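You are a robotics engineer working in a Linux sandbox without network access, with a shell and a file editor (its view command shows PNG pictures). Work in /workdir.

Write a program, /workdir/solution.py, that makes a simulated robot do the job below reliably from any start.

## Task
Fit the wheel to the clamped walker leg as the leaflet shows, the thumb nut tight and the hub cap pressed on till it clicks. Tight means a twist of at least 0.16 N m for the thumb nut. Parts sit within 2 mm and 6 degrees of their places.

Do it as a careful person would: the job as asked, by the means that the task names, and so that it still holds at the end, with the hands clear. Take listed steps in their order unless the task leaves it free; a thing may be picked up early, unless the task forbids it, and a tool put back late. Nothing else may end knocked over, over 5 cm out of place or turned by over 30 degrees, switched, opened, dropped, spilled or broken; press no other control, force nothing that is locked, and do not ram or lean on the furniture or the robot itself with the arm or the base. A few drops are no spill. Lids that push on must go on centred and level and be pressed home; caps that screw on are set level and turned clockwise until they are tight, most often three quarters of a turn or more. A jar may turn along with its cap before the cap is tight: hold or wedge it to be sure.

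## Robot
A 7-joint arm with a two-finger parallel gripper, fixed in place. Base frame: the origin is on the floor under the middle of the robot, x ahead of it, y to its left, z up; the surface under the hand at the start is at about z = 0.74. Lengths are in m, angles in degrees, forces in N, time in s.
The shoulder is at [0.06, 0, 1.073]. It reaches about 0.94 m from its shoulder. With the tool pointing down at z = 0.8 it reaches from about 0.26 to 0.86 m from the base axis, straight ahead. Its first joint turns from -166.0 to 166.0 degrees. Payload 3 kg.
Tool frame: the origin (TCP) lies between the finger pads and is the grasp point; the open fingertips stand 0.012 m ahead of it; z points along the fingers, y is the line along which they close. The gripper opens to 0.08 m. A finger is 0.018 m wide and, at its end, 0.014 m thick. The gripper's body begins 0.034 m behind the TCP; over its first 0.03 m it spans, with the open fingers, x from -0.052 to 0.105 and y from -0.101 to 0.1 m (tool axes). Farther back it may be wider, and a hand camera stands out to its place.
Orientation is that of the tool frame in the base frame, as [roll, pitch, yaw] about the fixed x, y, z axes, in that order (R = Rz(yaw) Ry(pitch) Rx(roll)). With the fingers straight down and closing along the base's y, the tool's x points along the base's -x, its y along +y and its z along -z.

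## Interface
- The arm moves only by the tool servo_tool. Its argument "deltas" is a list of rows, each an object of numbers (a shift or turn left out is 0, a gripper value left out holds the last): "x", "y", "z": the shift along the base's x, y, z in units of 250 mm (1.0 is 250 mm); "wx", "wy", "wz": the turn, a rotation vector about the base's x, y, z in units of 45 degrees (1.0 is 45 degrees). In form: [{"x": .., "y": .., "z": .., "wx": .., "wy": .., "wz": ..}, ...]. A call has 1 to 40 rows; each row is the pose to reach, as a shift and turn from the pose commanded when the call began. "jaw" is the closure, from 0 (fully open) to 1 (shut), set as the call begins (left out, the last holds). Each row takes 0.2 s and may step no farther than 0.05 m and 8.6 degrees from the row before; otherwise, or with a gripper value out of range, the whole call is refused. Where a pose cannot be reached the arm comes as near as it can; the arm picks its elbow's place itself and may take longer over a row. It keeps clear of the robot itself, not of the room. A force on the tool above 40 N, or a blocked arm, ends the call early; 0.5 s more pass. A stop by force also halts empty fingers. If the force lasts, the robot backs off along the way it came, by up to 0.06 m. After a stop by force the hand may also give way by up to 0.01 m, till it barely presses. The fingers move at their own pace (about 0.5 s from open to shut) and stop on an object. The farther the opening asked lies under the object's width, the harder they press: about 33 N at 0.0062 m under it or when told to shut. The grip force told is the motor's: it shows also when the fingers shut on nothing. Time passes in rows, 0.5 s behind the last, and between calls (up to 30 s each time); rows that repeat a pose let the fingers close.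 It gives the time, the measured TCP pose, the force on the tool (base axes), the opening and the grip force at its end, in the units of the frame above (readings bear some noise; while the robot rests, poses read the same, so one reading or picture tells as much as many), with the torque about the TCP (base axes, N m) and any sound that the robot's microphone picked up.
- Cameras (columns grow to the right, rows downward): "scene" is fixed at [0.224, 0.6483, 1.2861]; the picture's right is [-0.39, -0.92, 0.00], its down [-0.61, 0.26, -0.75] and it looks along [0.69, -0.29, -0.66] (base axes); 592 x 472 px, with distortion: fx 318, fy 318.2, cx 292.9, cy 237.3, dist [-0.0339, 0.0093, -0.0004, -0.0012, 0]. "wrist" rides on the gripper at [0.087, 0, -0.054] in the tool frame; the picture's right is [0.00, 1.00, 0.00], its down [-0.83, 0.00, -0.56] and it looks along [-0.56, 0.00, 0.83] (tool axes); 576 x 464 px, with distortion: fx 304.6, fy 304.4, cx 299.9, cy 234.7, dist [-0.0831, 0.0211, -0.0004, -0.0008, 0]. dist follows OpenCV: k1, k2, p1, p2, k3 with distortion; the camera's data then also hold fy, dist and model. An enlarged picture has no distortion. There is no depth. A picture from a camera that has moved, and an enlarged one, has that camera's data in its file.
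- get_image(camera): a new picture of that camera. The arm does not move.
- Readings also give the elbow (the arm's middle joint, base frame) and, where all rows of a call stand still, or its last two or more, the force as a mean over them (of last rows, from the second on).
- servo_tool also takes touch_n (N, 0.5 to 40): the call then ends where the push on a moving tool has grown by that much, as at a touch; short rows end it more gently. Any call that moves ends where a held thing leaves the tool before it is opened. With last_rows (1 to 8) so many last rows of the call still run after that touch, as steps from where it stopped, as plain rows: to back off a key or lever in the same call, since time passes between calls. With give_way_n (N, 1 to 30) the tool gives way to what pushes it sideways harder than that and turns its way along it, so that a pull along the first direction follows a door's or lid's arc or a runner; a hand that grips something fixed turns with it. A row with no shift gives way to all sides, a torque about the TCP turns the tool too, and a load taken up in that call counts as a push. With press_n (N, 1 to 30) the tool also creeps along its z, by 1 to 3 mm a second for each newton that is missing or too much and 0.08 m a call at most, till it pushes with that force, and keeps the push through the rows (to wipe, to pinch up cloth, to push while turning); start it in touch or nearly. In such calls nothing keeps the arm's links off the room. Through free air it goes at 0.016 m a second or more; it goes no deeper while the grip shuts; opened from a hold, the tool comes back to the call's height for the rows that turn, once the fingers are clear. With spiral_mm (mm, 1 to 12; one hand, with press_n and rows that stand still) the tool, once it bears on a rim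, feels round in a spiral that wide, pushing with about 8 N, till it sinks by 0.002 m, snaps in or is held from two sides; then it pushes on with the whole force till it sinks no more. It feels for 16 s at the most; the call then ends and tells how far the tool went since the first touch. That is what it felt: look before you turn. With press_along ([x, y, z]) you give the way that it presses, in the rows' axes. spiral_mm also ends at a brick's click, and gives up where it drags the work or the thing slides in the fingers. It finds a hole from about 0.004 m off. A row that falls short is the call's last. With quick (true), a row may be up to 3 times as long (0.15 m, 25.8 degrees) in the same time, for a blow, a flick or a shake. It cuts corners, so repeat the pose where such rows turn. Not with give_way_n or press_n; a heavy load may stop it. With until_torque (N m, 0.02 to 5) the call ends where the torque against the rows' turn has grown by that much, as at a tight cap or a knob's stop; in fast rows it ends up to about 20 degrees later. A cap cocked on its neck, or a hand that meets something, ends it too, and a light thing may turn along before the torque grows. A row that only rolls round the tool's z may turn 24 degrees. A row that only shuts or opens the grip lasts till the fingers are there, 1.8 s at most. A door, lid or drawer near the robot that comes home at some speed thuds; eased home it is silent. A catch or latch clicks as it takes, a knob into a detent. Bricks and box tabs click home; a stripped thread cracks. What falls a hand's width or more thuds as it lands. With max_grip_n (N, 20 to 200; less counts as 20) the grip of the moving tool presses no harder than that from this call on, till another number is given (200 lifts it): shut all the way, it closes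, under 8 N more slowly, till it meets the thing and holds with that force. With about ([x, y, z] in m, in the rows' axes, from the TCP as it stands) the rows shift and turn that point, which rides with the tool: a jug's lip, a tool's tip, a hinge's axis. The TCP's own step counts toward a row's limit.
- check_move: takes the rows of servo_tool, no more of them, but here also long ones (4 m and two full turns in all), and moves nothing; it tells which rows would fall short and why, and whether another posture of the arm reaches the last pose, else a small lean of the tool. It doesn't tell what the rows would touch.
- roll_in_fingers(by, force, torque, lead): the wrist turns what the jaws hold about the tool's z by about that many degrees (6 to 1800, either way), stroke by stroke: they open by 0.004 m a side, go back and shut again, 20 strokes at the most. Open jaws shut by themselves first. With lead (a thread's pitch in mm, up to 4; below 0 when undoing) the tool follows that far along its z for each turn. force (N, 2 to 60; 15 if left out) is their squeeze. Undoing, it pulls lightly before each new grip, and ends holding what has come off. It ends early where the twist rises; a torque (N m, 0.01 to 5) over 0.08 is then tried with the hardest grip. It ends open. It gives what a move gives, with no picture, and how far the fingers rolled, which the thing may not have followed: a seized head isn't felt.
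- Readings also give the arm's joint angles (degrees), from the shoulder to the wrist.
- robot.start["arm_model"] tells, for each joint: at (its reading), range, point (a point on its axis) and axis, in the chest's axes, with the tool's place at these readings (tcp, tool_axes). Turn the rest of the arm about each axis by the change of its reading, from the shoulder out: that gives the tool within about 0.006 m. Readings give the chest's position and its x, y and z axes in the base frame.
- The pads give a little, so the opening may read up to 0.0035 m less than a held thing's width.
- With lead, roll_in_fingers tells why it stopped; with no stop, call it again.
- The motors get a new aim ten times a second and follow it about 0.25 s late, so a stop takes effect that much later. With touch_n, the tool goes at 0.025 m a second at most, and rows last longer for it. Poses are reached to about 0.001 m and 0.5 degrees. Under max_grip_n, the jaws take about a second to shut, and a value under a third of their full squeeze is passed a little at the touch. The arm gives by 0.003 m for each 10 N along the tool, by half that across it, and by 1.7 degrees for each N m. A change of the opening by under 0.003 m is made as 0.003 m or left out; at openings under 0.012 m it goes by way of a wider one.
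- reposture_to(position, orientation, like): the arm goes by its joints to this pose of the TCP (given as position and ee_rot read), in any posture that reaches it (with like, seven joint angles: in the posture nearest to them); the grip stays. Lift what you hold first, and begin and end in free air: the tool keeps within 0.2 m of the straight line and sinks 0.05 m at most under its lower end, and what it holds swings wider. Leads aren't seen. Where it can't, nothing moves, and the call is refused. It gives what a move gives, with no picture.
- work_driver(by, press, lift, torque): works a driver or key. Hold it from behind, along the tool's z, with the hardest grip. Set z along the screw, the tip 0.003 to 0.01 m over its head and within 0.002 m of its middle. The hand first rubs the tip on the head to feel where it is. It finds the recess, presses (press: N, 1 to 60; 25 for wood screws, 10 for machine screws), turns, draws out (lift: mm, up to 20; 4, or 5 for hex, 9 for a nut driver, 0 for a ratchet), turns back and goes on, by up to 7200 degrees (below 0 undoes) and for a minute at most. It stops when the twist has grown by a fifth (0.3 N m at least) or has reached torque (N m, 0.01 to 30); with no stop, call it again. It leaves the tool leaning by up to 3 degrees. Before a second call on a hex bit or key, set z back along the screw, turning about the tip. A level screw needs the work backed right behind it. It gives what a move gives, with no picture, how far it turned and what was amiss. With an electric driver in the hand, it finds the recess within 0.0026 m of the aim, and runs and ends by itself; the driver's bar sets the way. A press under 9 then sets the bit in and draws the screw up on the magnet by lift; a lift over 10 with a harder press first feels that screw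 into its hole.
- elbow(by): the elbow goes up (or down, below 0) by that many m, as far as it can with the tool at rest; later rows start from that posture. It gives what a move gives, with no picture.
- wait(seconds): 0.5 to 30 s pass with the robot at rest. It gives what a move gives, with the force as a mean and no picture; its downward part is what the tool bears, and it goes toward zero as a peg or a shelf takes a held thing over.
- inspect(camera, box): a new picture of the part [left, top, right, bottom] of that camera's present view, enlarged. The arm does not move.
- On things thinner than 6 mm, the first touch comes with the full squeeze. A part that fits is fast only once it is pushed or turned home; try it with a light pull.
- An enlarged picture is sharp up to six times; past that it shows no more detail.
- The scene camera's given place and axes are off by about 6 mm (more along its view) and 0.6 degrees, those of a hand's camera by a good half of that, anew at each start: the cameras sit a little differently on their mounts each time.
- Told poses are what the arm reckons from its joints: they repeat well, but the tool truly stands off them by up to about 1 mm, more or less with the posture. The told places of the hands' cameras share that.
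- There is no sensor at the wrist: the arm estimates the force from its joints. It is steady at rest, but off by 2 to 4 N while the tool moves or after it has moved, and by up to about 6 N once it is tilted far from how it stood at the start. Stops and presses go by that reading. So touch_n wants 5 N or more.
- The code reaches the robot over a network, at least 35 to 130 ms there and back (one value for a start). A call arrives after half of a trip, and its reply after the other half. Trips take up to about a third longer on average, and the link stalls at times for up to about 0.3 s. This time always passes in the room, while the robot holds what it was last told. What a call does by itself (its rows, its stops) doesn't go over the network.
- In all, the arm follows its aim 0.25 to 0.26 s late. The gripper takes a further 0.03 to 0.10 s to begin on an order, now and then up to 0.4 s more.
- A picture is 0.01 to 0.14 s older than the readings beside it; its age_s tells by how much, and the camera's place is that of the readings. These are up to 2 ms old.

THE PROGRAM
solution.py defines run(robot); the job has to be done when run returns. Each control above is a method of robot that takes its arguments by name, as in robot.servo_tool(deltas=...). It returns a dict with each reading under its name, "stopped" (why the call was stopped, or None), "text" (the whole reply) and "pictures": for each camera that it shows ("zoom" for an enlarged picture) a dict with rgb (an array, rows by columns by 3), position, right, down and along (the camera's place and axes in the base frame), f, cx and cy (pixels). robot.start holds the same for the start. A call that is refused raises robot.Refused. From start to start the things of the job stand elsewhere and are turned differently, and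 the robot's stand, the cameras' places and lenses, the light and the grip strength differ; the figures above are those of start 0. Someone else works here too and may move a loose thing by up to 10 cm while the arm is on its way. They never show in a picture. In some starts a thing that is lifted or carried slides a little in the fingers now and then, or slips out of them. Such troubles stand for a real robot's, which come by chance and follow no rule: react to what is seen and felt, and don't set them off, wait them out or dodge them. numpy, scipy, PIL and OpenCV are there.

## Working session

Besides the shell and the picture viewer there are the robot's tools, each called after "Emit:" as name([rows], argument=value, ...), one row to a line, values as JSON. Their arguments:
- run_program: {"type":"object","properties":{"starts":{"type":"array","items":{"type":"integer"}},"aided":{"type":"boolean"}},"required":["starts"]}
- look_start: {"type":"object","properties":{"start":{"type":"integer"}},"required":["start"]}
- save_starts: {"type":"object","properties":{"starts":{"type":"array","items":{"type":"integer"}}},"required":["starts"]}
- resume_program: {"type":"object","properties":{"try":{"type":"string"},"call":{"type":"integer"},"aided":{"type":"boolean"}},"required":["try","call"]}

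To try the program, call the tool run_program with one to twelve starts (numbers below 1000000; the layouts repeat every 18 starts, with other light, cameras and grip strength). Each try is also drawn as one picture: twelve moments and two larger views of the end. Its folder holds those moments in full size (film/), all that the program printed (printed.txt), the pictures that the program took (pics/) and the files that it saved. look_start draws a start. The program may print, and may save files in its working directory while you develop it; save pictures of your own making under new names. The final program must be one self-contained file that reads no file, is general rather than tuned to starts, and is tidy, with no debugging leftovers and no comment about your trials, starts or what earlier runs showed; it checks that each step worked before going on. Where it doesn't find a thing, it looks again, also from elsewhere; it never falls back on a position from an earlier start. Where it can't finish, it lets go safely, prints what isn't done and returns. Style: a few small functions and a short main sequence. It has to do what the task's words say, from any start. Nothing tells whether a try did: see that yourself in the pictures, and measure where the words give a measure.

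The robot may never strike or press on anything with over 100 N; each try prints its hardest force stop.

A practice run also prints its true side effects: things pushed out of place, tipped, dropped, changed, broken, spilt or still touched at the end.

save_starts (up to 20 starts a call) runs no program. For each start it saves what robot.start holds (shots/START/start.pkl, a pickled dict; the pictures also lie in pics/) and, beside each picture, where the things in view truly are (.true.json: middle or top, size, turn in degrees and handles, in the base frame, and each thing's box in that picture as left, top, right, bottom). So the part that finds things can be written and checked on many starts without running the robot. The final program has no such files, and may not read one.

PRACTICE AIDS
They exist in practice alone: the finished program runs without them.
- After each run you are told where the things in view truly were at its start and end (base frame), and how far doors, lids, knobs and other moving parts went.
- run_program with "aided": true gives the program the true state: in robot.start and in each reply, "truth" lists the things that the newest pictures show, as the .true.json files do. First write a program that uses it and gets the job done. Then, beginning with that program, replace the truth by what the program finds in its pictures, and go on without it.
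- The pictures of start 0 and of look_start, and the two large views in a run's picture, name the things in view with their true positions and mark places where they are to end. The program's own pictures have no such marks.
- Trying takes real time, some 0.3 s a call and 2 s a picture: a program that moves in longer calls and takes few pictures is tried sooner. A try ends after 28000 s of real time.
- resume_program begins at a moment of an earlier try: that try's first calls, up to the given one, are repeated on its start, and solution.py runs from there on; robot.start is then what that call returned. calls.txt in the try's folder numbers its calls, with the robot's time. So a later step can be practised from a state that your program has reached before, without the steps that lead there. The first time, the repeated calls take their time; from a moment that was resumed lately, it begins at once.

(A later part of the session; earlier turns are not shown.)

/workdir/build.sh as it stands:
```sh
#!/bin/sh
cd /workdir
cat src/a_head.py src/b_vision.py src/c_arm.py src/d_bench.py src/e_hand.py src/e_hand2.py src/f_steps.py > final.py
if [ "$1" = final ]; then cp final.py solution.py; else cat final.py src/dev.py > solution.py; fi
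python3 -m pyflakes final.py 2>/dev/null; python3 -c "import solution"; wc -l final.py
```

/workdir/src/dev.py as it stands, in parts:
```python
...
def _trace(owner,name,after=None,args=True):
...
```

```bash
cd /workdir && ls runs | tail -30; cat /tmp/rec.py; cat src/dev.py; R=$(ls -d runs/050*); ls $R; tail -60 $R/trace.txt | cut -c1-220
```

```text
041_start4015
041_start4016
041_start4017
041_start4018
041_start4019
041_start4020
041_start4021
041_start4022
042_start5000
042_start5001
042_start5002
042_start5003
042_start5004
042_start5005
042_start5006
042_start5007
042_start5008
042_start5009
042_start5010
042_start5011
044_start5003
045_start5003
046_start5003
047_start0
047_start1
047_start15
047_start7
048_start4002
049_start15
050_start4002
def _run0(robot):
    bench=setup(robot)
    bench.pegs=[bench.board+bench.frame@p for p in ([-0.2,0,0.014],[-0.2,0.075,0.014],[-0.125,0.075,0.009])]
    try:
        bench.survey()
        for step in STEPS[len(bench.fitted):]: do_step(bench,step)
        _b.print('done')
    except (Stuck,Missed) as t: _b.print('Stuck',t)
    withdraw(bench)


# ---- development logging
import pickle as _pk, time as _tm, functools as _ft
np.set_printoptions(precision=4, suppress=True, linewidth=200)
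TAG=['start']; _LOG=[]; _ARM=[None]; _J=[]
def _t(): return f"[{_ARM[0].reply['t']:6.1f}]" if _ARM[0] else ''
def _f(x):
    if isinstance(x,Part) or isinstance(x,Step): return x.name
    if isinstance(x,Sighting): return f"S({np.round(x.centre,4)} tilt {tilt_of(x.axis):.1f} q{x.quality:.2f})"
    if isinstance(x,Hold): return f"H({np.round(x.centre*1000,1)} ax {np.round(np.degrees(x.axis[:2]),1)} lean {x.lean})"
    if isinstance(x,Grasp): return f"G({np.round(x.place,4)} yaw {x.yaw:.0f} lean {x.lean})"
    if isinstance(x,(Bench,Arm,View,Camera)): return ''
    if isinstance(x,tuple): return ' '.join(map(_f,x))
    if isinstance(x,(float,np.floating)): return f'{x:.4f}'
    if isinstance(x,np.ndarray): return str(np.round(x,4))
    return str(x)
def _trace(owner,name,after=None,args=True):
    f=owner[name] if isinstance(owner,dict) else getattr(owner,name)
    @_ft.wraps(f)
    def g(*a,**k):
        old=TAG[0]; TAG[0]=name+':'+' '.join(x.name for x in a if isinstance(x,(Part,Step)))
        try: r=f(*a,**k)
        finally: TAG[0]=old
        print(_t(),name,_f(a) if args else '','->',_f(r),after(*a) if after else '')
        return r
    if isinstance(owner,dict): owner[name]=g
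    else: setattr(owner,name,g)
_view0=Camera.view
def _view(self, picture):
    v=_view0(self,picture)
    if picture is not self.lens:
        _LOG.append(dict(tag=TAG[0],pic={k:(x if k!='rgb' else cv2.imencode('.png',x)[1]) for k,x in dict(picture).items()},place=v.place,axes=v.axes,p=self.arm.place,R=self.arm.axes,t=self.arm.reply['t'],calls=[]))
    return v
Camera.view=_view
_find0=find_part
def find_part(view,part,guesses,half,*a,**k):
    r=_find0(view,part,guesses,half,*a,**k)
    _LOG[-1]['calls'].append((part.name,guesses,half,a,None if r is None else tuple(r)))
    if r is None and part is NUT_UNDERSIDE: pass
    elif r is None: print(_t(),'   NOT SEEN',part.name,TAG[0],'pic',len(_LOG)-1)
    elif not TAG[0].startswith(('look_c','calib','sight')): print(_t(),'   seen',_f(r),'pic',len(_LOG)-1)
    return r
_read0=Arm.read
def _read(self,reply):
    _read0(self,reply); _ARM[0]=self
    txt=reply.get('text','')
    _J.append((reply['t'],*reply['position'],*reply['ee_rot'],*reply['joint angles'],*reply['elbow']))
    extra=[l for l in txt.split('\n') if l.startswith(('heard','stopped','strokes')) or 'short by' in l or 'out of reach' in l]
    if extra: print(_t(),'   !',' | '.join(l.split(';')[0].replace('the force on the tool changed by as much as was asked','touch') for l in extra)[:200],self.place,self.force,self.opening)
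Arm.read=_read
_trace(Bench,'find_board',lambda b:f'{b.board} yaw {b.yaw:.1f}')
_trace(Bench,'survey',lambda b,*a:'; '.join(f'{p.name} {np.round(np.array(v)[:,:2],3).tolist()}' for p,v in b.places.items() if v))
_trace(Bench,'calibrate_camera',lambda b:f'{b.camera.offset} {b.board}')
_trace(Bench,'find_axle',lambda b:f'{b.axle}')
_trace(Bench,'feel_axle',lambda b:f'{b.axle} {b.camera.offset}')
_trace(Bench,'look_closely')
_trace(Bench,'height_on_axle',lambda b,*a:f'axle {b.axle}')
_G=globals()
_trace(_G,'plan_grasp')
_trace(_G,'measure_hold')
_trace(_G,'set_aside',lambda b,p,*a:f'{b.places[p][0]}')
_trace(_G,'thread_on',lambda a,*x:f'{a.place} {a.force}')
_trace(_G,'push_home')
_trace(_G,'look_at_fallen')
_trace(_G,'rocking_place')
_trace(_G,'turn_face_up')
_trace(_G,'come_down',lambda b,*a:f'{b.arm.place} {b.arm.force} {b.arm.reply["joint angles"]}',args=False)
_trace(_G,'turn_nut_home')
_trace(_G,'twists_while_turning',lambda a,*x:f'grip {a.reply["grasp_force"]}')
_run0=run
import builtins as _b
_OUT=[]
def print(*a):
    s=' '.join(map(str,a)); _OUT.append(s)
    if not s.startswith('['): _b.print(_t(),s)
def run(robot):
    t=_tm.time()
    try: _run0(robot)
    finally:
        open('trace.txt','w').write('\n'.join(_OUT)+'\n')
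        np.save('joints.npy',np.array(_J)); _pk.dump(_LOG,open('log.pkl','wb')); print('pictures',len(_LOG),'cpu',round(_tm.process_time(),1),'wall',round(_tm.time()-t))
calls.txt
film
film.png
joints.npy
log.pkl
pics
printed.txt
solution.py
trace.txt
[ 298.2] plan_grasp  washer [0.4453 0.4079 0.7585] -> G([0.4453 0.4079 0.7665] yaw -20 lean 0) 
[ 305.2]    NOT SEEN washer look_closely:washer pic 27
[ 305.2] look_closely  washer [0.4453 0.4079 0.7585] -> None 
[ 309.7] survey  0.2500 0 0 washer -> None hub cap [[0.422, 0.48]]; washer [[0.446, 0.406]]; thumb nut [[0.444, 0.409]]
[ 309.7] plan_grasp  washer [0.4459 0.4055 0.7585] -> G([0.4459 0.4055 0.7665] yaw -20 lean 0) 
[ 317.8]    NOT SEEN washer look_closely:washer pic 34
[ 317.8] look_closely  washer [0.4459 0.4055 0.7585] -> None 
[ 321.9] survey  0 0.1500 0 washer -> None hub cap [[0.422, 0.48]]; thumb nut [[0.444, 0.409]]
[ 327.1] survey  0 -0.1000 0 washer -> None hub cap [[0.422, 0.48]]; thumb nut [[0.444, 0.409]]
[ 332.5] survey  -0.2500 0 0 washer -> None hub cap [[0.422, 0.48]]; thumb nut [[0.444, 0.409]]
EDGE washer [0.4525 0.4589 0.7615] Sighting(centre=array([0.452 , 0.459 , 0.7615]), axis=array([0.1736, 0.9848, 0.    ]), quality=np.float32(0.83970654))
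[ 343.6] look_at_fallen  washer [0.4525 0.4589 0.7615] -> [0.452  0.459  0.7615] [0.1736 0.9848 0.    ] 
[ 343.6] plan_grasp  hub cap [0.4219 0.4795 0.7607] -> G([0.4219 0.4795 0.7654] yaw -10 lean 0) 
[ 352.5] look_closely  hub cap [0.4219 0.4795 0.7607] -> S([0.425  0.4907 0.7608] tilt 0.2 q0.96) 
[ 352.5] plan_grasp  hub cap [0.425  0.4907 0.7608] -> G([0.425  0.4907 0.7655] yaw -10 lean 0) 
[ 357.8]    NOT SEEN hub cap look_closely:hub cap pic 61
[ 357.8] look_closely  hub cap [0.425  0.4907 0.7608] -> None 
[ 360.9] survey  0 0 0 wheel hub cap bearing washer thumb nut spacer sleeve -> None hub cap [[0.449, 0.576], [0.65, 0.448]]; washer [[0.446, 0.409]]; thumb nut [[0.444, 0.409]]
[ 360.9] plan_grasp  hub cap [0.4489 0.5755 0.7607] -> G([0.4489 0.5755 0.7654] yaw -0 lean 0) 
[ 371.4] look_closely  hub cap [0.4489 0.5755 0.7607] -> S([0.4496 0.5755 0.7607] tilt 0.1 q1.00) 
[ 383.8]    seen S([0.4518 0.5791 0.911 ] tilt 1.9 q0.59) pic 69
[ 383.8] measure_hold  hub cap H([ 0.7 -0.   5.2] ax [-0.1 -0.2] lean 0) -> H([0.7 0.  3.8] ax [-0.1 -0.2] lean 0) 
[ 392.9] set_aside  hub cap H([ 0.7 -0.   5.2] ax [-0.1 -0.2] lean 0) -> None [0.4525 0.5789 0.7607]
[ 392.9] plan_grasp  thumb nut [0.4441 0.4087 0.7625] -> G([0.4441 0.4087 0.7645] yaw 10 lean 0) 
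[ 399.3] look_closely  thumb nut [0.4441 0.4087 0.7625] -> S([0.4433 0.4091 0.762 ] tilt 0.7 q0.62) 
[ 408.1]    ! stopped in row 4: the held thing left the tool [0.4436 0.4092 0.8609] [-1.5  0.3 -1.3] 0.0
Another attempt is needed: the thumb nut is not in the fingers.
[ 412.6]    NOT SEEN washer height_on_axle:washer pic 71
[ 415.1]    NOT SEEN washer height_on_axle:washer pic 72
[ 415.1] height_on_axle  washer -> None axle [0.5645 0.44   0.8645]
[ 417.6] survey  -> None hub cap [[0.453, 0.58], [0.65, 0.447]]; washer [[0.443, 0.416]]; thumb nut [[0.442, 0.416]]
[ 417.6] plan_grasp  washer [0.4429 0.4165 0.7585] -> G([0.4429 0.4165 0.7665] yaw 10 lean 0) 
[ 427.9]    NOT SEEN washer look_closely:washer pic 79
[ 427.9] look_closely  washer [0.4429 0.4165 0.7585] -> None 
[ 431.3] survey  0 0 0 wheel hub cap bearing washer thumb nut spacer sleeve -> None hub cap [[0.453, 0.58], [0.65, 0.448]]; washer [[0.442, 0.417]]; thumb nut [[0.441, 0.417]]
[ 431.3] plan_grasp  washer [0.4423 0.4171 0.7585] -> G([0.4423 0.4171 0.7665] yaw 10 lean 0) 
[ 441.6]    NOT SEEN washer look_closely:washer pic 86
[ 441.6] look_closely  washer [0.4423 0.4171 0.7585] -> None 
[ 445.1] survey  0.0800 0 40 washer -> None hub cap [[0.453, 0.58], [0.65, 0.448]]; thumb nut [[0.441, 0.417]]
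[ 451.1] survey  -0.0800 0 -40 washer -> None hub cap [[0.453, 0.58], [0.65, 0.448]]; washer [[0.442, 0.416]]; thumb nut [[0.441, 0.417]]
[ 451.1] plan_grasp  washer [0.4423 0.4157 0.7585] -> G([0.4423 0.4157 0.7665] yaw 10 lean 0) 
[ 458.7]    NOT SEEN washer look_closely:washer pic 99
[ 458.7] look_closely  washer [0.4423 0.4157 0.7585] -> None 
[ 463.1] survey  0.2500 0 0 washer -> None hub cap [[0.453, 0.58], [0.65, 0.448]]; washer [[0.444, 0.414]]; thumb nut [[0.441, 0.417]]
[ 463.1] plan_grasp  washer [0.4435 0.4139 0.7585] -> G([0.4435 0.4139 0.7665] yaw 10 lean 0) 
[ 471.1]    NOT SEEN washer look_closely:washer pic 106
[ 471.1] look_closely  washer [0.4435 0.4139 0.7585] -> None 
[ 475.2] survey  0 0.1500 0 washer -> None hub cap [[0.453, 0.58], [0.65, 0.448]]; thumb nut [[0.441, 0.417]]
[ 480.4] survey  0 -0.1000 0 washer -> None hub cap [[0.453, 0.58], [0.65, 0.448]]; thumb nut [[0.441, 0.417]]
[ 485.7] survey  -0.2500 0 0 washer -> None hub cap [[0.453, 0.58], [0.65, 0.448]]; thumb nut [[0.441, 0.417]]
EDGE washer [0.4545 0.4589 0.7615] Sighting(centre=array([0.4524, 0.4588, 0.7615]), axis=array([0.1736, 0.9848, 0.    ]), quality=np.float32(0.84035736))
[ 496.8] look_at_fallen  washer [0.4545 0.4589 0.7615] -> [0.4524 0.4588 0.7615] [0.1736 0.9848 0.    ] 
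[ 496.8] plan_grasp  thumb nut [0.4411 0.4171 0.7625] -> G([0.4411 0.4171 0.7645] yaw 40 lean 0) 
[ 503.8] look_closely  thumb nut [0.4411 0.4171 0.7625] -> S([0.4409 0.4168 0.762 ] tilt 0.8 q0.69) 
[ 515.4]    seen S([0.4223 0.3987 0.9129] tilt 0.3 q0.56) pic 133
[ 515.4] measure_hold  thumb nut H([-0.1 -0.   2. ] ax [-0.1  0.1] lean 0) -> H([-0.1 -0.   1.8] ax [-0.1  0.1] lean 0) 
[ 523.6]    ! stopped in row 14: touch [0.4227 0.3994 0.7637] [-1.7  2.   0.7] 0.0257
[ 526.0] set_aside  thumb nut H([-0.1 -0.   2. ] ax [-0.1  0.1] lean 0) -> None [0.4225 0.3989 0.7625]
[ 526.0] rocking_place  washer [0, -50] -> [0.3875 0.4339 0.7505] 120.0000 
[ 526.0] turn_face_up  washer [0.4524 0.4588 0.7615] [0.1736 0.9848 0.    ] -> False 
```

```bash
cd /workdir && sed -i '/print("EDGE"/d' src/e_hand2.py && cat >> src/dev.py <<'EOF'
_trace(_G,'find_on_edge',args=False)
EOF
./build.sh && cat src/topple.py >> solution.py && python3 -c "import solution" && tail -5 solution.py
```

```text
1244 final.py
        to=bench.board+bench.frame@[_RNG.uniform(-0.15,0.2),_RNG.uniform(-0.01,0.12),part.radius]; y2=_RNG.uniform(-180,180)
        if apart(to,bench.axle)>0.1 and cKDTree(bench.obstacles(spot,bench.fitted)[:,:2]).query(to[:2])[0]>0.03 and has_room(bench,part,to,y2,[0]): break
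    rock(bench,part,middle,(yaw,0),to,(y2,0))
    _b.print(_t(),'TOPPLED',part.name,np.round(to,3),round(y2))
    raise Missed('toppled')
```

Emit:
run_program(starts=[2,5,9,12])

```text
start 2: the program ran to its end; ended at 1505 s after 1109 calls; force stops 0; side effects: none; picture: runs/051_start2/film.png
truly, at the start (base frame, m): spacer sleeve middle [0.44, 0.47, 0.756], turned -131.0 degrees; wheel bearing middle [0.405, 0.22, 0.759], turned -90.0 degrees; walker wheel middle [0.411, 0.609, 0.766], turned -162.0 degrees; wheel bearing middle [0.48, 0.22, 0.759], turned -90.0 degrees; brass washer middle [0.405, 0.295, 0.758], turned -90.0 degrees; thumb nut middle [0.379, 0.369, 0.755], turned 142.0 degrees; hub cap middle [0.441, 0.392, 0.757], turned -162.0 degrees
truly, at the end (base frame, m): wheel bearing middle [0.565, 0.441, 0.849], turned 165.0 degrees; walker wheel middle [0.566, 0.441, 0.834], turned -162.0 degrees; brass washer middle [0.565, 0.441, 0.854], turned -90.0 degrees; thumb nut middle [0.565, 0.441, 0.862], turned 135.0 degrees; hub cap middle [0.57, 0.444, 0.877], turned 109.0 degrees; clamped walker leg middle [0.565, 0.333, 0.806], turned -90.0 degrees; wheel kit board middle [0.48, 0.42, 0.75], turned -90.0 degrees
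[ 153.1] TOPPLED spacer sleeve [0.456 0.484 0.758] -4
[ 153.1] Another attempt is needed: toppled.
[ 263.1] Another attempt is needed: the spacer sleeve had fallen over and was turned.
[ 464.2] TOPPLED bearing [0.37  0.471 0.76 ] 158
[ 464.2] Another attempt is needed: toppled.
[ 609.1] Another attempt is needed: the bearing had fallen over and was turned.
[ 764.4] TOPPLED thumb nut [0.393 0.497 0.762] 113
[ 764.4] Another attempt is needed: toppled.
[ 850.4] Another attempt is needed: the thumb nut had fallen over and was turned.
[1026.7] Another attempt is needed: the thumb nut had fallen over and was turned.
[1321.9] Another attempt is needed: the hub cap is not in the fingers.
[1503.9] Stopped: the hub cap is not to be found where the hand can take it. Not fitted: hub cap.
[1505.3] pictures 400 cpu 226.6 wall 1201

start 5: the program ran to its end; ended at 1509 s after 1084 calls; force stops 0; side effects: none; picture: runs/051_start5/film.png
truly, at the start (base frame, m): spacer sleeve middle [0.665, -0.137, 0.756], turned -133.0 degrees; wheel bearing middle [0.477, -0.237, 0.759], turned -135.0 degrees; walker wheel middle [0.801, 0.03, 0.766], turned -81.0 degrees; wheel bearing middle [0.53, -0.29, 0.759], turned -135.0 degrees; brass washer middle [0.53, -0.184, 0.758], turned -135.0 degrees; thumb nut middle [0.591, -0.146, 0.755], turned 163.0 degrees; hub cap middle [0.714, -0.12, 0.757], turned 129.0 degrees; day cup middle [0.45, -0.484, 0.755], turned -135.0 degrees; clamped walker leg middle [0.67, -0.27, 0.806], turned -135.0 degrees; day cup middle [0.398, -0.535, 0.755], turned -135.0 degrees; day cup middle [0.514, -0.518, 0.755], turned -135.0 degrees; day cup middle [0.463, -0.569, 0.755], turned -135.0 degrees; wheel kit board middle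 [0.672, -0.148, 0.75], turned -135.0 degrees; day cup middle [0.346, -0.587, 0.755], turned -135.0 degrees; timer battery middle [0.561, -0.585, 0.769], turned -135.0 degrees; day cup middle [0.412, -0.62, 0.755], turned -135.0 degrees
truly, at the end (base frame, m): wheel bearing middle [0.747, -0.195, 0.849], turned 1.0 degrees; walker wheel middle [0.747, -0.195, 0.834], turned -81.0 degrees; brass washer middle [0.746, -0.195, 0.854], turned -135.0 degrees; thumb nut middle [0.747, -0.195, 0.862], turned 150.0 degrees; hub cap middle [0.75, -0.196, 0.877], turned 79.0 degrees; wheel kit board middle [0.672, -0.149, 0.75], turned -135.0 degrees; clamped walker leg middle [0.67, -0.271, 0.806], turned -135.0 degrees; walker wheel leaflet middle [0.836, -0.465, 0.873], turned -128.0 degrees
[ 154.9] TOPPLED spacer sleeve [ 0.656 -0.054  0.759] -49
[ 154.9] Another attempt is needed: toppled.
[ 263.8] Another attempt is needed: the spacer sleeve had fallen over and was turned.
[ 489.4] TOPPLED bearing [0.716 0.055 0.76 ] -46
[ 489.4] Another attempt is needed: toppled.
[ 597.1] Another attempt is needed: the bearing had fallen over and was turned.
[ 761.5] TOPPLED thumb nut [0.748 0.026 0.763] 29
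[ 761.5] Another attempt is needed: toppled.
[ 848.1] Another attempt is needed: the thumb nut had fallen over and was turned.
[1032.3] Another attempt is needed: the thumb nut had fallen over and was turned.
[1330.2] Another attempt is needed: the hub cap is not in the fingers.
[1507.4] Stopped: the hub cap is not to be found where the hand can take it. Not fitted: hub cap.
[1509.0] pictures 402 cpu 227.0 wall 1208

start 9: the program ran to its end; ended at 1574 s after 1133 calls; force stops 0; side effects: none; picture: runs/051_start9/film.png
truly, at the start (base frame, m): spacer sleeve middle [0.433, 0.449, 0.756], turned -169.0 degrees; wheel bearing middle [0.555, 0.23, 0.759], turned -45.0 degrees; walker wheel middle [0.385, 0.562, 0.766], turned -67.0 degrees; wheel bearing middle [0.608, 0.283, 0.759], turned -45.0 degrees; brass washer middle [0.502, 0.283, 0.758], turned -45.0 degrees; thumb nut middle [0.426, 0.319, 0.755], turned 61.0 degrees; hub cap middle [0.489, 0.413, 0.757], turned -76.0 degrees; wheel kit board middle [0.467, 0.424, 0.75], turned -45.0 degrees; clamped walker leg middle [0.589, 0.422, 0.806], turned -45.0 degrees
truly, at the end (base frame, m): wheel bearing middle [0.513, 0.499, 0.849], turned -65.0 degrees; walker wheel middle [0.514, 0.499, 0.834], turned -67.0 degrees; brass washer middle [0.513, 0.499, 0.854], turned -45.0 degrees; thumb nut middle [0.513, 0.499, 0.862], turned 72.0 degrees; hub cap middle [0.515, 0.501, 0.877], turned 101.0 degrees; wheel kit board middle [0.467, 0.425, 0.75], turned -45.0 degrees; clamped walker leg middle [0.589, 0.423, 0.806], turned -45.0 degrees
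[ 150.1] TOPPLED spacer sleeve [0.422 0.369 0.758] 13
[ 150.1] Another attempt is needed: toppled.
[ 261.1] Another attempt is needed: the spacer sleeve had fallen over and was turned.
[ 483.6] TOPPLED bearing [0.251 0.494 0.76 ] 177
[ 483.6] Another attempt is needed: toppled.
[ 627.4] Another attempt is needed: the bearing had fallen over and was turned.
[ 806.1] TOPPLED thumb nut [0.371 0.384 0.762] 67
[ 806.1] Another attempt is needed: toppled.
[ 900.5] Another attempt is needed: the thumb nut had fallen over and was turned.
[1076.2] Another attempt is needed: the thumb nut had fallen over and was turned.
[1101.9] Another attempt is needed: the thumb nut is not in the fingers.
[1410.7] Another attempt is needed: the hub cap is not in the fingers.
[1573.0] Stopped: the hub cap is not to be found where the hand can take it. Not fitted: hub cap.
[1574.4] pictures 412 cpu 234.7 wall 1206

start 12: the program ran to its end; ended at 975 s after 619 calls; force stops 0; side effects: none; picture: runs/051_start12/film.png
truly, at the start (base frame, m): spacer sleeve middle [0.53, 0.58, 0.756], turned -91.0 degrees; wheel bearing middle [0.455, 0.32, 0.759], turned -90.0 degrees; walker wheel middle [0.457, 0.693, 0.766], turned 6.0 degrees; wheel bearing middle [0.53, 0.32, 0.759], turned -90.0 degrees; brass washer middle [0.455, 0.395, 0.758], turned -90.0 degrees; thumb nut middle [0.472, 0.456, 0.755], turned 77.0 degrees; hub cap middle [0.527, 0.499, 0.757], turned 73.0 degrees; wheel kit board middle [0.53, 0.52, 0.75], turned -90.0 degrees; clamped walker leg middle [0.615, 0.433, 0.806], turned -90.0 degrees
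truly, at the end (base frame, m): walker wheel middle [0.615, 0.54, 0.834], turned -24.0 degrees; hub cap middle [0.615, 0.54, 0.868], turned 79.0 degrees; clamped walker leg middle [0.615, 0.433, 0.806], turned -90.0 degrees; wheel kit board middle [0.53, 0.52, 0.75], turned -90.0 degrees; walker wheel leaflet middle [0.846, 0.632, 0.873], turned -82.0 degrees
[  92.2] Another attempt is needed: the spacer sleeve is not in the fingers.
[ 194.0] Another attempt is needed: the hub cap is not in the fingers.
[ 274.5] Another attempt is needed: the bearing is not in the fingers.
[ 454.3] TOPPLED thumb nut [0.472 0.665 0.763] -10
[ 454.3] Another attempt is needed: toppled.
[ 550.9] Another attempt is needed: the thumb nut had fallen over and was turned.
[ 681.4] Another attempt is needed: the thumb nut is not in the fingers.
[ 932.0] Another attempt is needed: the hub cap is not in the fingers.
[ 973.1] The wheel is fitted, the thumb nut is tight and the hub cap has clicked on.
[ 975.1] pictures 208 cpu 137.5 wall 778
```

```bash
cd /workdir && awk '/^\[1[1-3]/' runs/051_start2/trace.txt | grep -v twists_while | cut -c1-230 | head -70
```

```text
[1114.1]    ! strokes: 6 [0.5646 0.4401 0.8759] [0.  0.3 1.1] 0.0408
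[1163.4]    ! strokes: 5 [0.564  0.4402 0.8733] [-0.5  0.2  0.7] 0.0408
[1221.9]    ! strokes: 6 | stopped: the twist at the wrist rose to the torque asked for [0.5642 0.4396 0.8706] [0.3 0.5 0.3] 0.0408
[1255.1] turn_nut_home  [0.5652 0.4398 0.8706] -> 0.4033 
[1258.0]    seen S([0.565  0.4397 0.8684] tilt 0.4 q0.53) pic 307
[1258.0] height_on_axle  thumb nut -> -0.0003 axle [0.5652 0.4398 0.8638]
[1258.0] plan_grasp  hub cap [0.44   0.3918 0.76  ] -> G([0.44   0.3918 0.7647] yaw -0 lean 0) 
[1262.7] look_closely  hub cap [0.44   0.3918 0.76  ] -> S([0.4411 0.3918 0.76  ] tilt 0.3 q0.98) 
[1262.7] rocking_place  hub cap [29, 0, -53] -> [0.3852 0.354  0.7544] 120.0000 
[1269.2] come_down  -> None [0.4409 0.3921 0.7614] [-0.8 -0.1  1.2] [40.8, 32.8, 4.3, 125.4, -6.2, 22.2, 50.1]
[1286.0]    ! stopped in row 1: touch [0.3857 0.3543 0.7613] [-0.8  0.1  1.1] 0.0343
[1286.0] come_down  -> None [0.3857 0.3543 0.7613] [-0.8  0.1  1.1] [35.5, 27.2, 9.2, 138.1, -16.0, 15.5, -60.8]
[1295.4] come_down  -> None [0.3883 0.3492 0.7642] [-2.2  1.5  3.1] [-9.2, 39.5, 45.7, 141.0, 11.9, 9.6, -102.5]
[1305.2]    ! stopped in row 11: touch [0.3803 0.3626 0.7737] [-1.3 -0.6 -0.5] 0.0343
[1305.2] come_down  -> None [0.3803 0.3626 0.7737] [-1.3 -0.6 -0.5] [71.9, 38.3, -9.7, 116.5, -40.4, 65.9, -26.8]
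[1317.5] come_down  -> None [0.3853 0.3548 0.7716] [-1.   0.   1.3] [39.5, 25.1, 6.4, 138.9, -8.9, 16.2, -66.2]
[1328.1]    NOT SEEN hub cap height_on_axle:hub cap pic 309
[1330.7]    NOT SEEN hub cap height_on_axle:hub cap pic 310
[1330.7] height_on_axle  hub cap -> None axle [0.5652 0.4398 0.8638]
[1333.2] survey  -> None hub cap [[0.37, 0.377]]
[1333.2] plan_grasp  hub cap [0.3704 0.3774 0.76  ] -> G([0.3704 0.3774 0.7647] yaw 0 lean 0) 
[1340.2] look_closely  hub cap [0.3704 0.3774 0.76  ] -> None 
[1343.6] survey  0 0 0 wheel hub cap bearing washer thumb nut spacer sleeve -> None hub cap [[0.37, 0.377]]
[1343.6] plan_grasp  hub cap [0.3704 0.3768 0.76  ] -> G([0.3704 0.3768 0.7647] yaw -0 lean 0) 
[1350.1] look_closely  hub cap [0.3704 0.3768 0.76  ] -> S([0.3726 0.378  0.7606] tilt 2.2 q0.47) 
[1361.3]    NOT SEEN hub cap measure_hold:hub cap pic 325
[1361.3] measure_hold  hub cap H([-0.5 -0.   5.2] ax [-0.1  0.3] lean 0) -> H([-0.5 -0.   5.2] ax [-0.1  0.3] lean 0) 
[1367.5]    ! stopped in row 4: touch [0.5646 0.4388 0.885 ] [-1.9  0.5  0.8] 0.0343
[1385.8]    seen S([0.5657 0.4401 0.8723] tilt 0.8 q0.45) pic 326
[1385.8] height_on_axle  hub cap -> 0.0021 axle [0.5652 0.4398 0.8638]
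[1392.2]    ! stopped in row 3: touch [0.5651 0.4399 0.8971] [-0.2 -0.3  5.5] 0.0134
```

View /workdir/runs/051_start2/film.png

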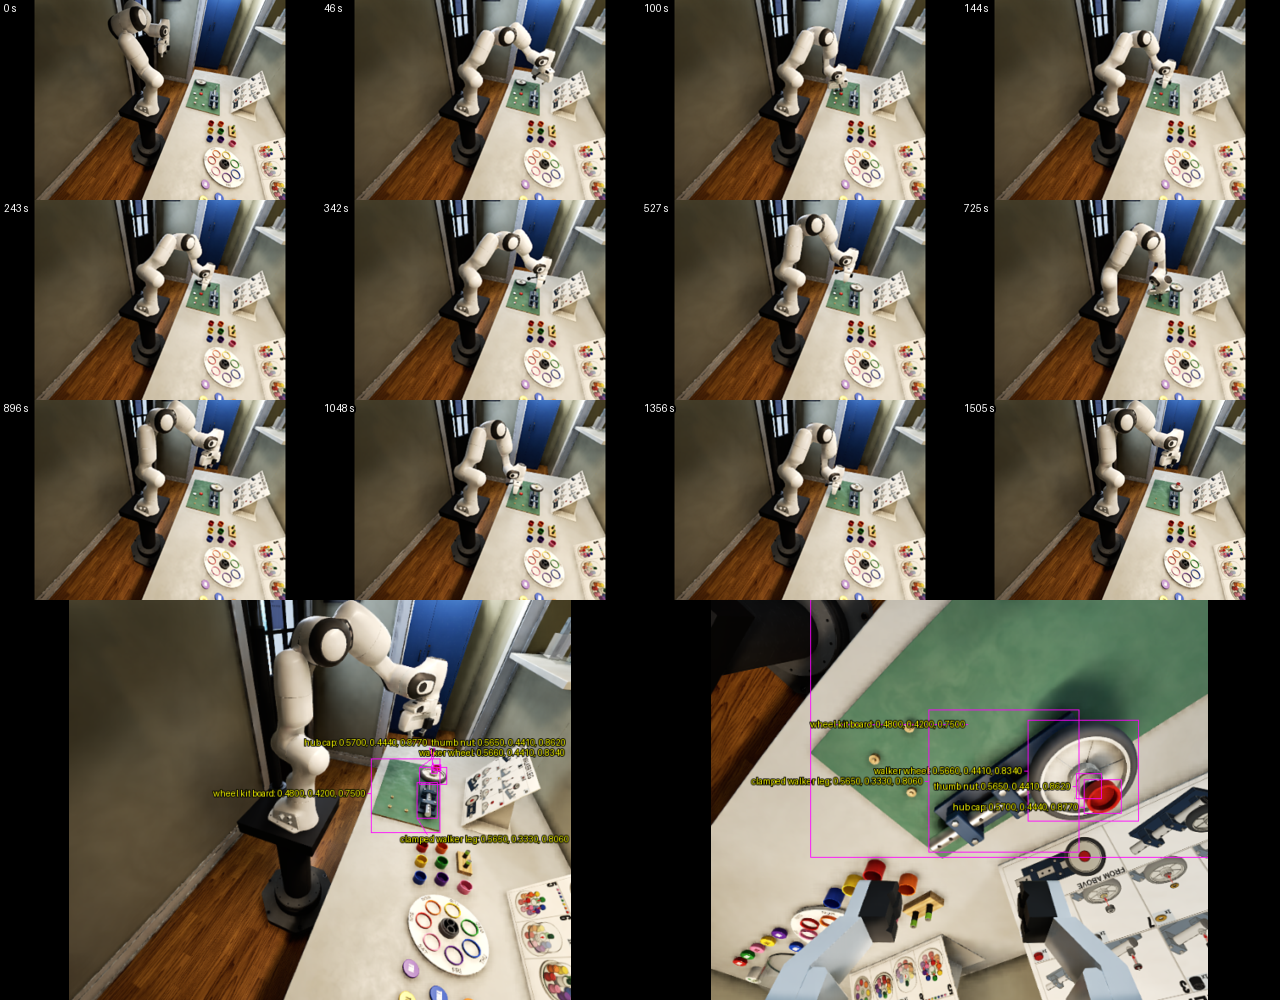

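```bash
cd /workdir && ./build.sh && rm -rf src_v5 && cp -r src src_v5 && cp final.py src_v5/solution_built.py
```

```text
1244 final.py
```

Emit:
run_program(starts=[6000,6001,6002,6003,6004,6005,6006,6007,6008,6009,6010,6011])

```text
start 6000: the program ran to its end; ended at 553 s after 310 calls; force stops 0; side effects: none; picture: runs/052_start6000/film.png
truly, at the start (base frame, m): spacer sleeve middle [0.38, 0.449, 0.756], turned -17.0 degrees; wheel bearing middle [0.405, 0.22, 0.759], turned -90.0 degrees; walker wheel middle [0.505, 0.608, 0.766], turned -136.0 degrees; wheel bearing middle [0.48, 0.22, 0.759], turned -90.0 degrees; brass washer middle [0.405, 0.295, 0.758], turned -90.0 degrees; thumb nut middle [0.444, 0.409, 0.755], turned 132.0 degrees; hub cap middle [0.47, 0.476, 0.757], turned 133.0 degrees
truly, at the end (base frame, m): walker wheel middle [0.565, 0.44, 0.834], turned -140.0 degrees; hub cap middle [0.564, 0.441, 0.868], turned 133.0 degrees; clamped walker leg middle [0.565, 0.333, 0.806], turned -90.0 degrees; wheel kit board middle [0.48, 0.42, 0.75], turned -90.0 degrees; walker wheel leaflet middle [0.811, 0.351, 0.873], turned -74.0 degrees
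[ 551.2] The wheel is fitted, the thumb nut is tight and the hub cap has clicked on.
[ 553.0] pictures 43 cpu 47.6 wall 555

start 6001: the program ran to its end; ended at 537 s after 271 calls; force stops 0; side effects: none; picture: runs/052_start6001/film.png
truly, at the start (base frame, m): spacer sleeve middle [0.489, 0.441, 0.756], turned -110.0 degrees; wheel bearing middle [0.405, 0.22, 0.759], turned -90.0 degrees; walker wheel middle [0.415, 0.565, 0.766], turned -34.0 degrees; wheel bearing middle [0.48, 0.22, 0.759], turned -90.0 degrees; brass washer middle [0.405, 0.295, 0.758], turned -90.0 degrees; thumb nut middle [0.411, 0.342, 0.755], turned -177.0 degrees; hub cap middle [0.487, 0.335, 0.757], turned -56.0 degrees; wheel kit board middle [0.48, 0.42, 0.75], turned -90.0 degrees; clamped walker leg middle [0.565, 0.333, 0.806], turned -90.0 degrees
truly, at the end (base frame, m): walker wheel middle [0.566, 0.44, 0.834], turned -34.0 degrees; hub cap middle [0.565, 0.44, 0.868], turned -56.0 degrees; clamped walker leg middle [0.565, 0.333, 0.806], turned -90.0 degrees; wheel kit board middle [0.48, 0.42, 0.75], turned -90.0 degrees; walker wheel leaflet middle [0.84, 0.403, 0.873], turned -87.0 degrees
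[ 535.2] The wheel is fitted, the thumb nut is tight and the hub cap has clicked on.
[ 537.1] pictures 44 cpu 47.7 wall 516

start 6002: the program ran to its end; ended at 563 s after 284 calls; force stops 0; side effects: none; picture: runs/052_start6002/film.png
truly, at the start (base frame, m): spacer sleeve middle [0.392, 0.336, 0.756], turned 55.0 degrees; wheel bearing middle [0.405, 0.17, 0.759], turned -90.0 degrees; walker wheel middle [0.372, 0.545, 0.766], turned 62.0 degrees; wheel bearing middle [0.48, 0.17, 0.759], turned -90.0 degrees; brass washer middle [0.405, 0.245, 0.758], turned -90.0 degrees; thumb nut middle [0.454, 0.331, 0.755], turned 130.0 degrees; hub cap middle [0.468, 0.423, 0.757], turned 66.0 degrees; wheel kit board middle [0.48, 0.37, 0.75], turned -90.0 degrees
truly, at the end (base frame, m): walker wheel middle [0.565, 0.39, 0.834], turned 61.0 degrees; hub cap middle [0.565, 0.39, 0.868], turned 65.0 degrees; clamped walker leg middle [0.565, 0.283, 0.806], turned -90.0 degrees; wheel kit board middle [0.48, 0.37, 0.75], turned -90.0 degrees; walker wheel leaflet middle [0.852, 0.333, 0.873], turned -105.0 degrees
[ 560.9] The wheel is fitted, the thumb nut is tight and the hub cap has clicked on.
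[ 562.9] pictures 50 cpu 59.2 wall 556

start 6003: the program ran to its end; ended at 522 s after 275 calls; force stops 0; side effects: none; picture: runs/052_start6003/film.png
truly, at the start (base frame, m): spacer sleeve middle [0.433, 0.449, 0.756], turned -169.0 degrees; wheel bearing middle [0.555, 0.23, 0.759], turned -45.0 degrees; walker wheel middle [0.385, 0.562, 0.766], turned -67.0 degrees; wheel bearing middle [0.608, 0.283, 0.759], turned -45.0 degrees; brass washer middle [0.502, 0.283, 0.758], turned -45.0 degrees; thumb nut middle [0.426, 0.319, 0.755], turned 61.0 degrees; hub cap middle [0.489, 0.413, 0.757], turned -76.0 degrees; wheel kit board middle [0.467, 0.424, 0.75], turned -45.0 degrees; clamped walker leg middle [0.589, 0.422, 0.806], turned -45.0 degrees
truly, at the end (base frame, m): walker wheel middle [0.513, 0.499, 0.834], turned -67.0 degrees; hub cap middle [0.512, 0.498, 0.868], turned -76.0 degrees; clamped walker leg middle [0.589, 0.422, 0.806], turned -45.0 degrees; wheel kit board middle [0.467, 0.424, 0.75], turned -45.0 degrees; walker wheel leaflet middle [0.698, 0.681, 0.873], turned -39.0 degrees
[ 519.7] The wheel is fitted, the thumb nut is tight and the hub cap has clicked on.
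[ 521.6] pictures 44 cpu 49.2 wall 508

start 6004: the program ran to its end; ended at 476 s after 238 calls; force stops 0; side effects: none; picture: runs/052_start6004/film.png
truly, at the start (base frame, m): walker wheel middle [0.42, 0.622, 0.766], turned -109.0 degrees; wheel bearing middle [0.43, 0.22, 0.759], turned -90.0 degrees; thumb nut middle [0.402, 0.475, 0.755], turned 85.0 degrees; hub cap middle [0.425, 0.32, 0.757], turned -90.0 degrees; day cup middle [0.51, 0.026, 0.755], turned -90.0 degrees; day cup middle [0.51, -0.047, 0.755], turned -90.0 degrees; day cup middle [0.58, -0.025, 0.755], turned -90.0 degrees; day cup middle [0.58, 0.047, 0.755], turned -90.0 degrees; timer battery middle [0.66, -0.013, 0.769], turned -90.0 degrees; timer battery middle [0.66, 0.033, 0.769], turned -90.0 degrees; day cup middle [0.58, -0.097, 0.755], turned -90.0 degrees; day cup middle [0.51, -0.12, 0.755], turned -90.0 degrees; battery block middle [0.66, 0.01, 0.749], turned -90.0 degrees; day cup middle [0.653, -0.1, 0.755], turned -90.0 degrees; pill organizer base middle [0.597, -0.265, 0.762], turned -90.0 degrees; clamped walker leg middle [0.515, 0.333, 0.806], turned -90.0 degrees
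truly, at the end (base frame, m): walker wheel middle [0.515, 0.44, 0.834], turned -109.0 degrees; hub cap middle [0.515, 0.44, 0.868], turned -90.0 degrees; clamped walker leg middle [0.515, 0.333, 0.806], turned -90.0 degrees; wheel kit board middle [0.43, 0.42, 0.75], turned -90.0 degrees; walker wheel leaflet middle [0.749, 0.498, 0.873], turned -92.0 degrees
[ 474.4] The wheel is fitted, the thumb nut is tight and the hub cap has clicked on.
[ 476.3] pictures 41 cpu 45.2 wall 498

start 6005: the program ran to its end; ended at 540 s after 283 calls; force stops 0; side effects: none; picture: runs/052_start6005/film.png
truly, at the start (base frame, m): spacer sleeve middle [0.58, 0.423, 0.756], turned 142.0 degrees; wheel bearing middle [0.505, 0.22, 0.759], turned -90.0 degrees; walker wheel middle [0.483, 0.528, 0.766], turned 178.0 degrees; wheel bearing middle [0.58, 0.22, 0.759], turned -90.0 degrees; brass washer middle [0.505, 0.295, 0.758], turned -90.0 degrees; thumb nut middle [0.505, 0.427, 0.755], turned 54.0 degrees; hub cap middle [0.575, 0.32, 0.757], turned -90.0 degrees; wheel kit board middle [0.58, 0.42, 0.75], turned -90.0 degrees; clamped walker leg middle [0.665, 0.332, 0.806], turned -90.0 degrees
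truly, at the end (base frame, m): walker wheel middle [0.666, 0.44, 0.834], turned 178.0 degrees; hub cap middle [0.665, 0.44, 0.868], turned -90.0 degrees; clamped walker leg middle [0.665, 0.332, 0.806], turned -90.0 degrees; wheel kit board middle [0.58, 0.42, 0.75], turned -90.0 degrees; walker wheel leaflet middle [0.947, 0.436, 0.873], turned -109.0 degrees
[ 538.3] The wheel is fitted, the thumb nut is tight and the hub cap has clicked on.
[ 540.1] pictures 42 cpu 47.3 wall 566

start 6006: the program ran to its end; ended at 517 s after 276 calls; force stops 0; side effects: none; picture: runs/052_start6006/film.png
truly, at the start (base frame, m): spacer sleeve middle [0.53, 0.58, 0.756], turned -91.0 degrees; wheel bearing middle [0.455, 0.32, 0.759], turned -90.0 degrees; walker wheel middle [0.457, 0.693, 0.766], turned 6.0 degrees; wheel bearing middle [0.53, 0.32, 0.759], turned -90.0 degrees; brass washer middle [0.455, 0.395, 0.758], turned -90.0 degrees; thumb nut middle [0.472, 0.456, 0.755], turned 77.0 degrees; hub cap middle [0.527, 0.499, 0.757], turned 73.0 degrees; clamped walker leg middle [0.615, 0.432, 0.806], turned -90.0 degrees; wheel kit board middle [0.53, 0.52, 0.75], turned -90.0 degrees; day cup middle [0.61, 0.126, 0.755], turned -90.0 degrees
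truly, at the end (base frame, m): walker wheel middle [0.615, 0.54, 0.834], turned -24.0 degrees; hub cap middle [0.615, 0.54, 0.868], turned 61.0 degrees; clamped walker leg middle [0.615, 0.432, 0.806], turned -90.0 degrees; wheel kit board middle [0.53, 0.52, 0.75], turned -90.0 degrees; walker wheel leaflet middle [0.846, 0.632, 0.873], turned -82.0 degrees
[ 474.8] Another attempt is needed: the hub cap is not in the fingers.
[ 515.6] The wheel is fitted, the thumb nut is tight and the hub cap has clicked on.
[ 517.4] pictures 52 cpu 51.1 wall 510

start 6007: the program ran to its end; ended at 536 s after 290 calls; force stops 0; side effects: none; picture: runs/052_start6007/film.png
truly, at the start (base frame, m): spacer sleeve middle [0.731, 0.102, 0.756], turned -27.0 degrees; wheel bearing middle [0.477, -0.025, 0.759], turned -135.0 degrees; walker wheel middle [0.844, 0.196, 0.766], turned -112.0 degrees; wheel bearing middle [0.53, -0.078, 0.759], turned -135.0 degrees; brass washer middle [0.53, 0.028, 0.758], turned -135.0 degrees; thumb nut middle [0.674, 0.109, 0.755], turned 135.0 degrees; hub cap middle [0.642, 0.071, 0.757], turned 136.0 degrees; wheel kit board middle [0.672, 0.063, 0.75], turned -135.0 degrees; clamped walker leg middle [0.67, -0.058, 0.806], turned -135.0 degrees
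truly, at the end (base frame, m): walker wheel middle [0.746, 0.017, 0.834], turned -122.0 degrees; hub cap middle [0.746, 0.018, 0.868], turned 177.0 degrees; clamped walker leg middle [0.67, -0.058, 0.806], turned -135.0 degrees; wheel kit board middle [0.672, 0.063, 0.75], turned -135.0 degrees; walker wheel leaflet middle [0.973, -0.147, 0.873], turned -152.0 degrees
[ 534.6] The wheel is fitted, the thumb nut is tight and the hub cap has clicked on.
[ 536.5] pictures 45 cpu 49.3 wall 506

start 6008: the program ran to its end; ended at 526 s after 266 calls; force stops 0; side effects: none; picture: runs/052_start6008/film.png
truly, at the start (base frame, m): spacer sleeve middle [0.545, 0.538, 0.756], turned 95.0 degrees; wheel bearing middle [0.505, 0.27, 0.759], turned -90.0 degrees; walker wheel middle [0.504, 0.66, 0.766], turned 103.0 degrees; wheel bearing middle [0.58, 0.27, 0.759], turned -90.0 degrees; brass washer middle [0.505, 0.345, 0.758], turned -90.0 degrees; thumb nut middle [0.548, 0.434, 0.755], turned -171.0 degrees; hub cap middle [0.575, 0.37, 0.757], turned -90.0 degrees; day cup middle [0.66, 0.076, 0.755], turned -90.0 degrees; day cup middle [0.66, 0.003, 0.755], turned -90.0 degrees; day cup middle [0.66, -0.07, 0.755], turned -90.0 degrees
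truly, at the end (base frame, m): walker wheel middle [0.666, 0.49, 0.834], turned 93.0 degrees; hub cap middle [0.665, 0.49, 0.868], turned -90.0 degrees; clamped walker leg middle [0.665, 0.383, 0.806], turned -90.0 degrees; wheel kit board middle [0.58, 0.47, 0.75], turned -90.0 degrees; walker wheel leaflet middle [0.904, 0.547, 0.873], turned -73.0 degrees
[ 120.1] Another attempt is needed: the bearing is not in the fingers.
[ 524.1] The wheel is fitted, the thumb nut is tight and the hub cap has clicked on.
[ 526.0] pictures 51 cpu 58.9 wall 538

start 6009: the program ran to its end; ended at 535 s after 276 calls; force stops 0; side effects: none; picture: runs/052_start6009/film.png
truly, at the start (base frame, m): spacer sleeve middle [0.53, 0.406, 0.756], turned 19.0 degrees; wheel bearing middle [0.555, 0.22, 0.759], turned -90.0 degrees; walker wheel middle [0.525, 0.626, 0.766], turned -163.0 degrees; wheel bearing middle [0.63, 0.22, 0.759], turned -90.0 degrees; brass washer middle [0.555, 0.295, 0.758], turned -90.0 degrees; thumb nut middle [0.621, 0.427, 0.755], turned -167.0 degrees; hub cap middle [0.629, 0.488, 0.757], turned 141.0 degrees
truly, at the end (base frame, m): wheel bearing middle [0.715, 0.44, 0.849], turned -91.0 degrees; walker wheel middle [0.716, 0.44, 0.834], turned -163.0 degrees; hub cap middle [0.715, 0.44, 0.868], turned 141.0 degrees; clamped walker leg middle [0.715, 0.333, 0.806], turned -90.0 degrees; wheel kit board middle [0.63, 0.42, 0.75], turned -90.0 degrees; walker wheel leaflet middle [0.994, 0.438, 0.873], turned -100.0 degrees
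[ 532.6] The wheel is fitted, the thumb nut is tight and the hub cap has clicked on.
[ 534.5] pictures 45 cpu 48.7 wall 525

start 6010: the program ran to its end; ended at 509 s after 250 calls; force stops 0; side effects: none; picture: runs/052_start6010/film.png
truly, at the start (base frame, m): spacer sleeve middle [0.5, 0.415, 0.756], turned -23.0 degrees; wheel bearing middle [0.405, 0.17, 0.759], turned -90.0 degrees; walker wheel middle [0.488, 0.533, 0.766], turned -56.0 degrees; wheel bearing middle [0.48, 0.17, 0.759], turned -90.0 degrees; brass washer middle [0.405, 0.245, 0.758], turned -90.0 degrees; thumb nut middle [0.388, 0.321, 0.755], turned 29.0 degrees; hub cap middle [0.457, 0.329, 0.757], turned -144.0 degrees; wheel kit board middle [0.48, 0.37, 0.75], turned -90.0 degrees; clamped walker leg middle [0.565, 0.283, 0.806], turned -90.0 degrees
truly, at the end (base frame, m): walker wheel middle [0.566, 0.39, 0.834], turned -56.0 degrees; hub cap middle [0.565, 0.39, 0.868], turned -134.0 degrees; clamped walker leg middle [0.565, 0.283, 0.806], turned -90.0 degrees; wheel kit board middle [0.48, 0.37, 0.75], turned -90.0 degrees; walker wheel leaflet middle [0.816, 0.472, 0.873], turned -83.0 degrees
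[ 506.9] The wheel is fitted, the thumb nut is tight and the hub cap has clicked on.
[ 508.8] pictures 42 cpu 47.4 wall 507

start 6011: the program ran to its end; ended at 519 s after 268 calls; force stops 0; side effects: none; picture: runs/052_start6011/film.png
truly, at the start (base frame, m): spacer sleeve middle [0.443, 0.497, 0.756], turned 7.0 degrees; wheel bearing middle [0.405, 0.27, 0.759], turned -90.0 degrees; walker wheel middle [0.386, 0.632, 0.766], turned -19.0 degrees; wheel bearing middle [0.48, 0.27, 0.759], turned -90.0 degrees; brass washer middle [0.405, 0.345, 0.758], turned -90.0 degrees; thumb nut middle [0.383, 0.466, 0.755], turned 164.0 degrees; hub cap middle [0.465, 0.444, 0.757], turned 89.0 degrees; day cup middle [0.56, 0.076, 0.755], turned -90.0 degrees; day cup middle [0.56, 0.003, 0.755], turned -90.0 degrees; day cup middle [0.63, 0.097, 0.755], turned -90.0 degrees; clamped walker leg middle [0.565, 0.382, 0.806], turned -90.0 degrees; day cup middle [0.63, 0.025, 0.755], turned -90.0 degrees; day cup middle [0.56, -0.07, 0.755], turned -90.0 degrees; timer battery middle [0.71, 0.083, 0.769], turned -90.0 degrees; day cup middle [0.63, -0.047, 0.755], turned -90.0 degrees; timer battery middle [0.71, 0.037, 0.769], turned -90.0 degrees
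truly, at the end (base frame, m): walker wheel middle [0.566, 0.49, 0.834], turned -19.0 degrees; hub cap middle [0.565, 0.49, 0.868], turned 88.0 degrees; clamped walker leg middle [0.565, 0.383, 0.806], turned -90.0 degrees; wheel kit board middle [0.48, 0.47, 0.75], turned -90.0 degrees; walker wheel leaflet middle [0.819, 0.359, 0.873], turned -95.0 degrees
[ 516.7] The wheel is fitted, the thumb nut is tight and the hub cap has clicked on.
[ 518.6] pictures 45 cpu 48.2 wall 520
```

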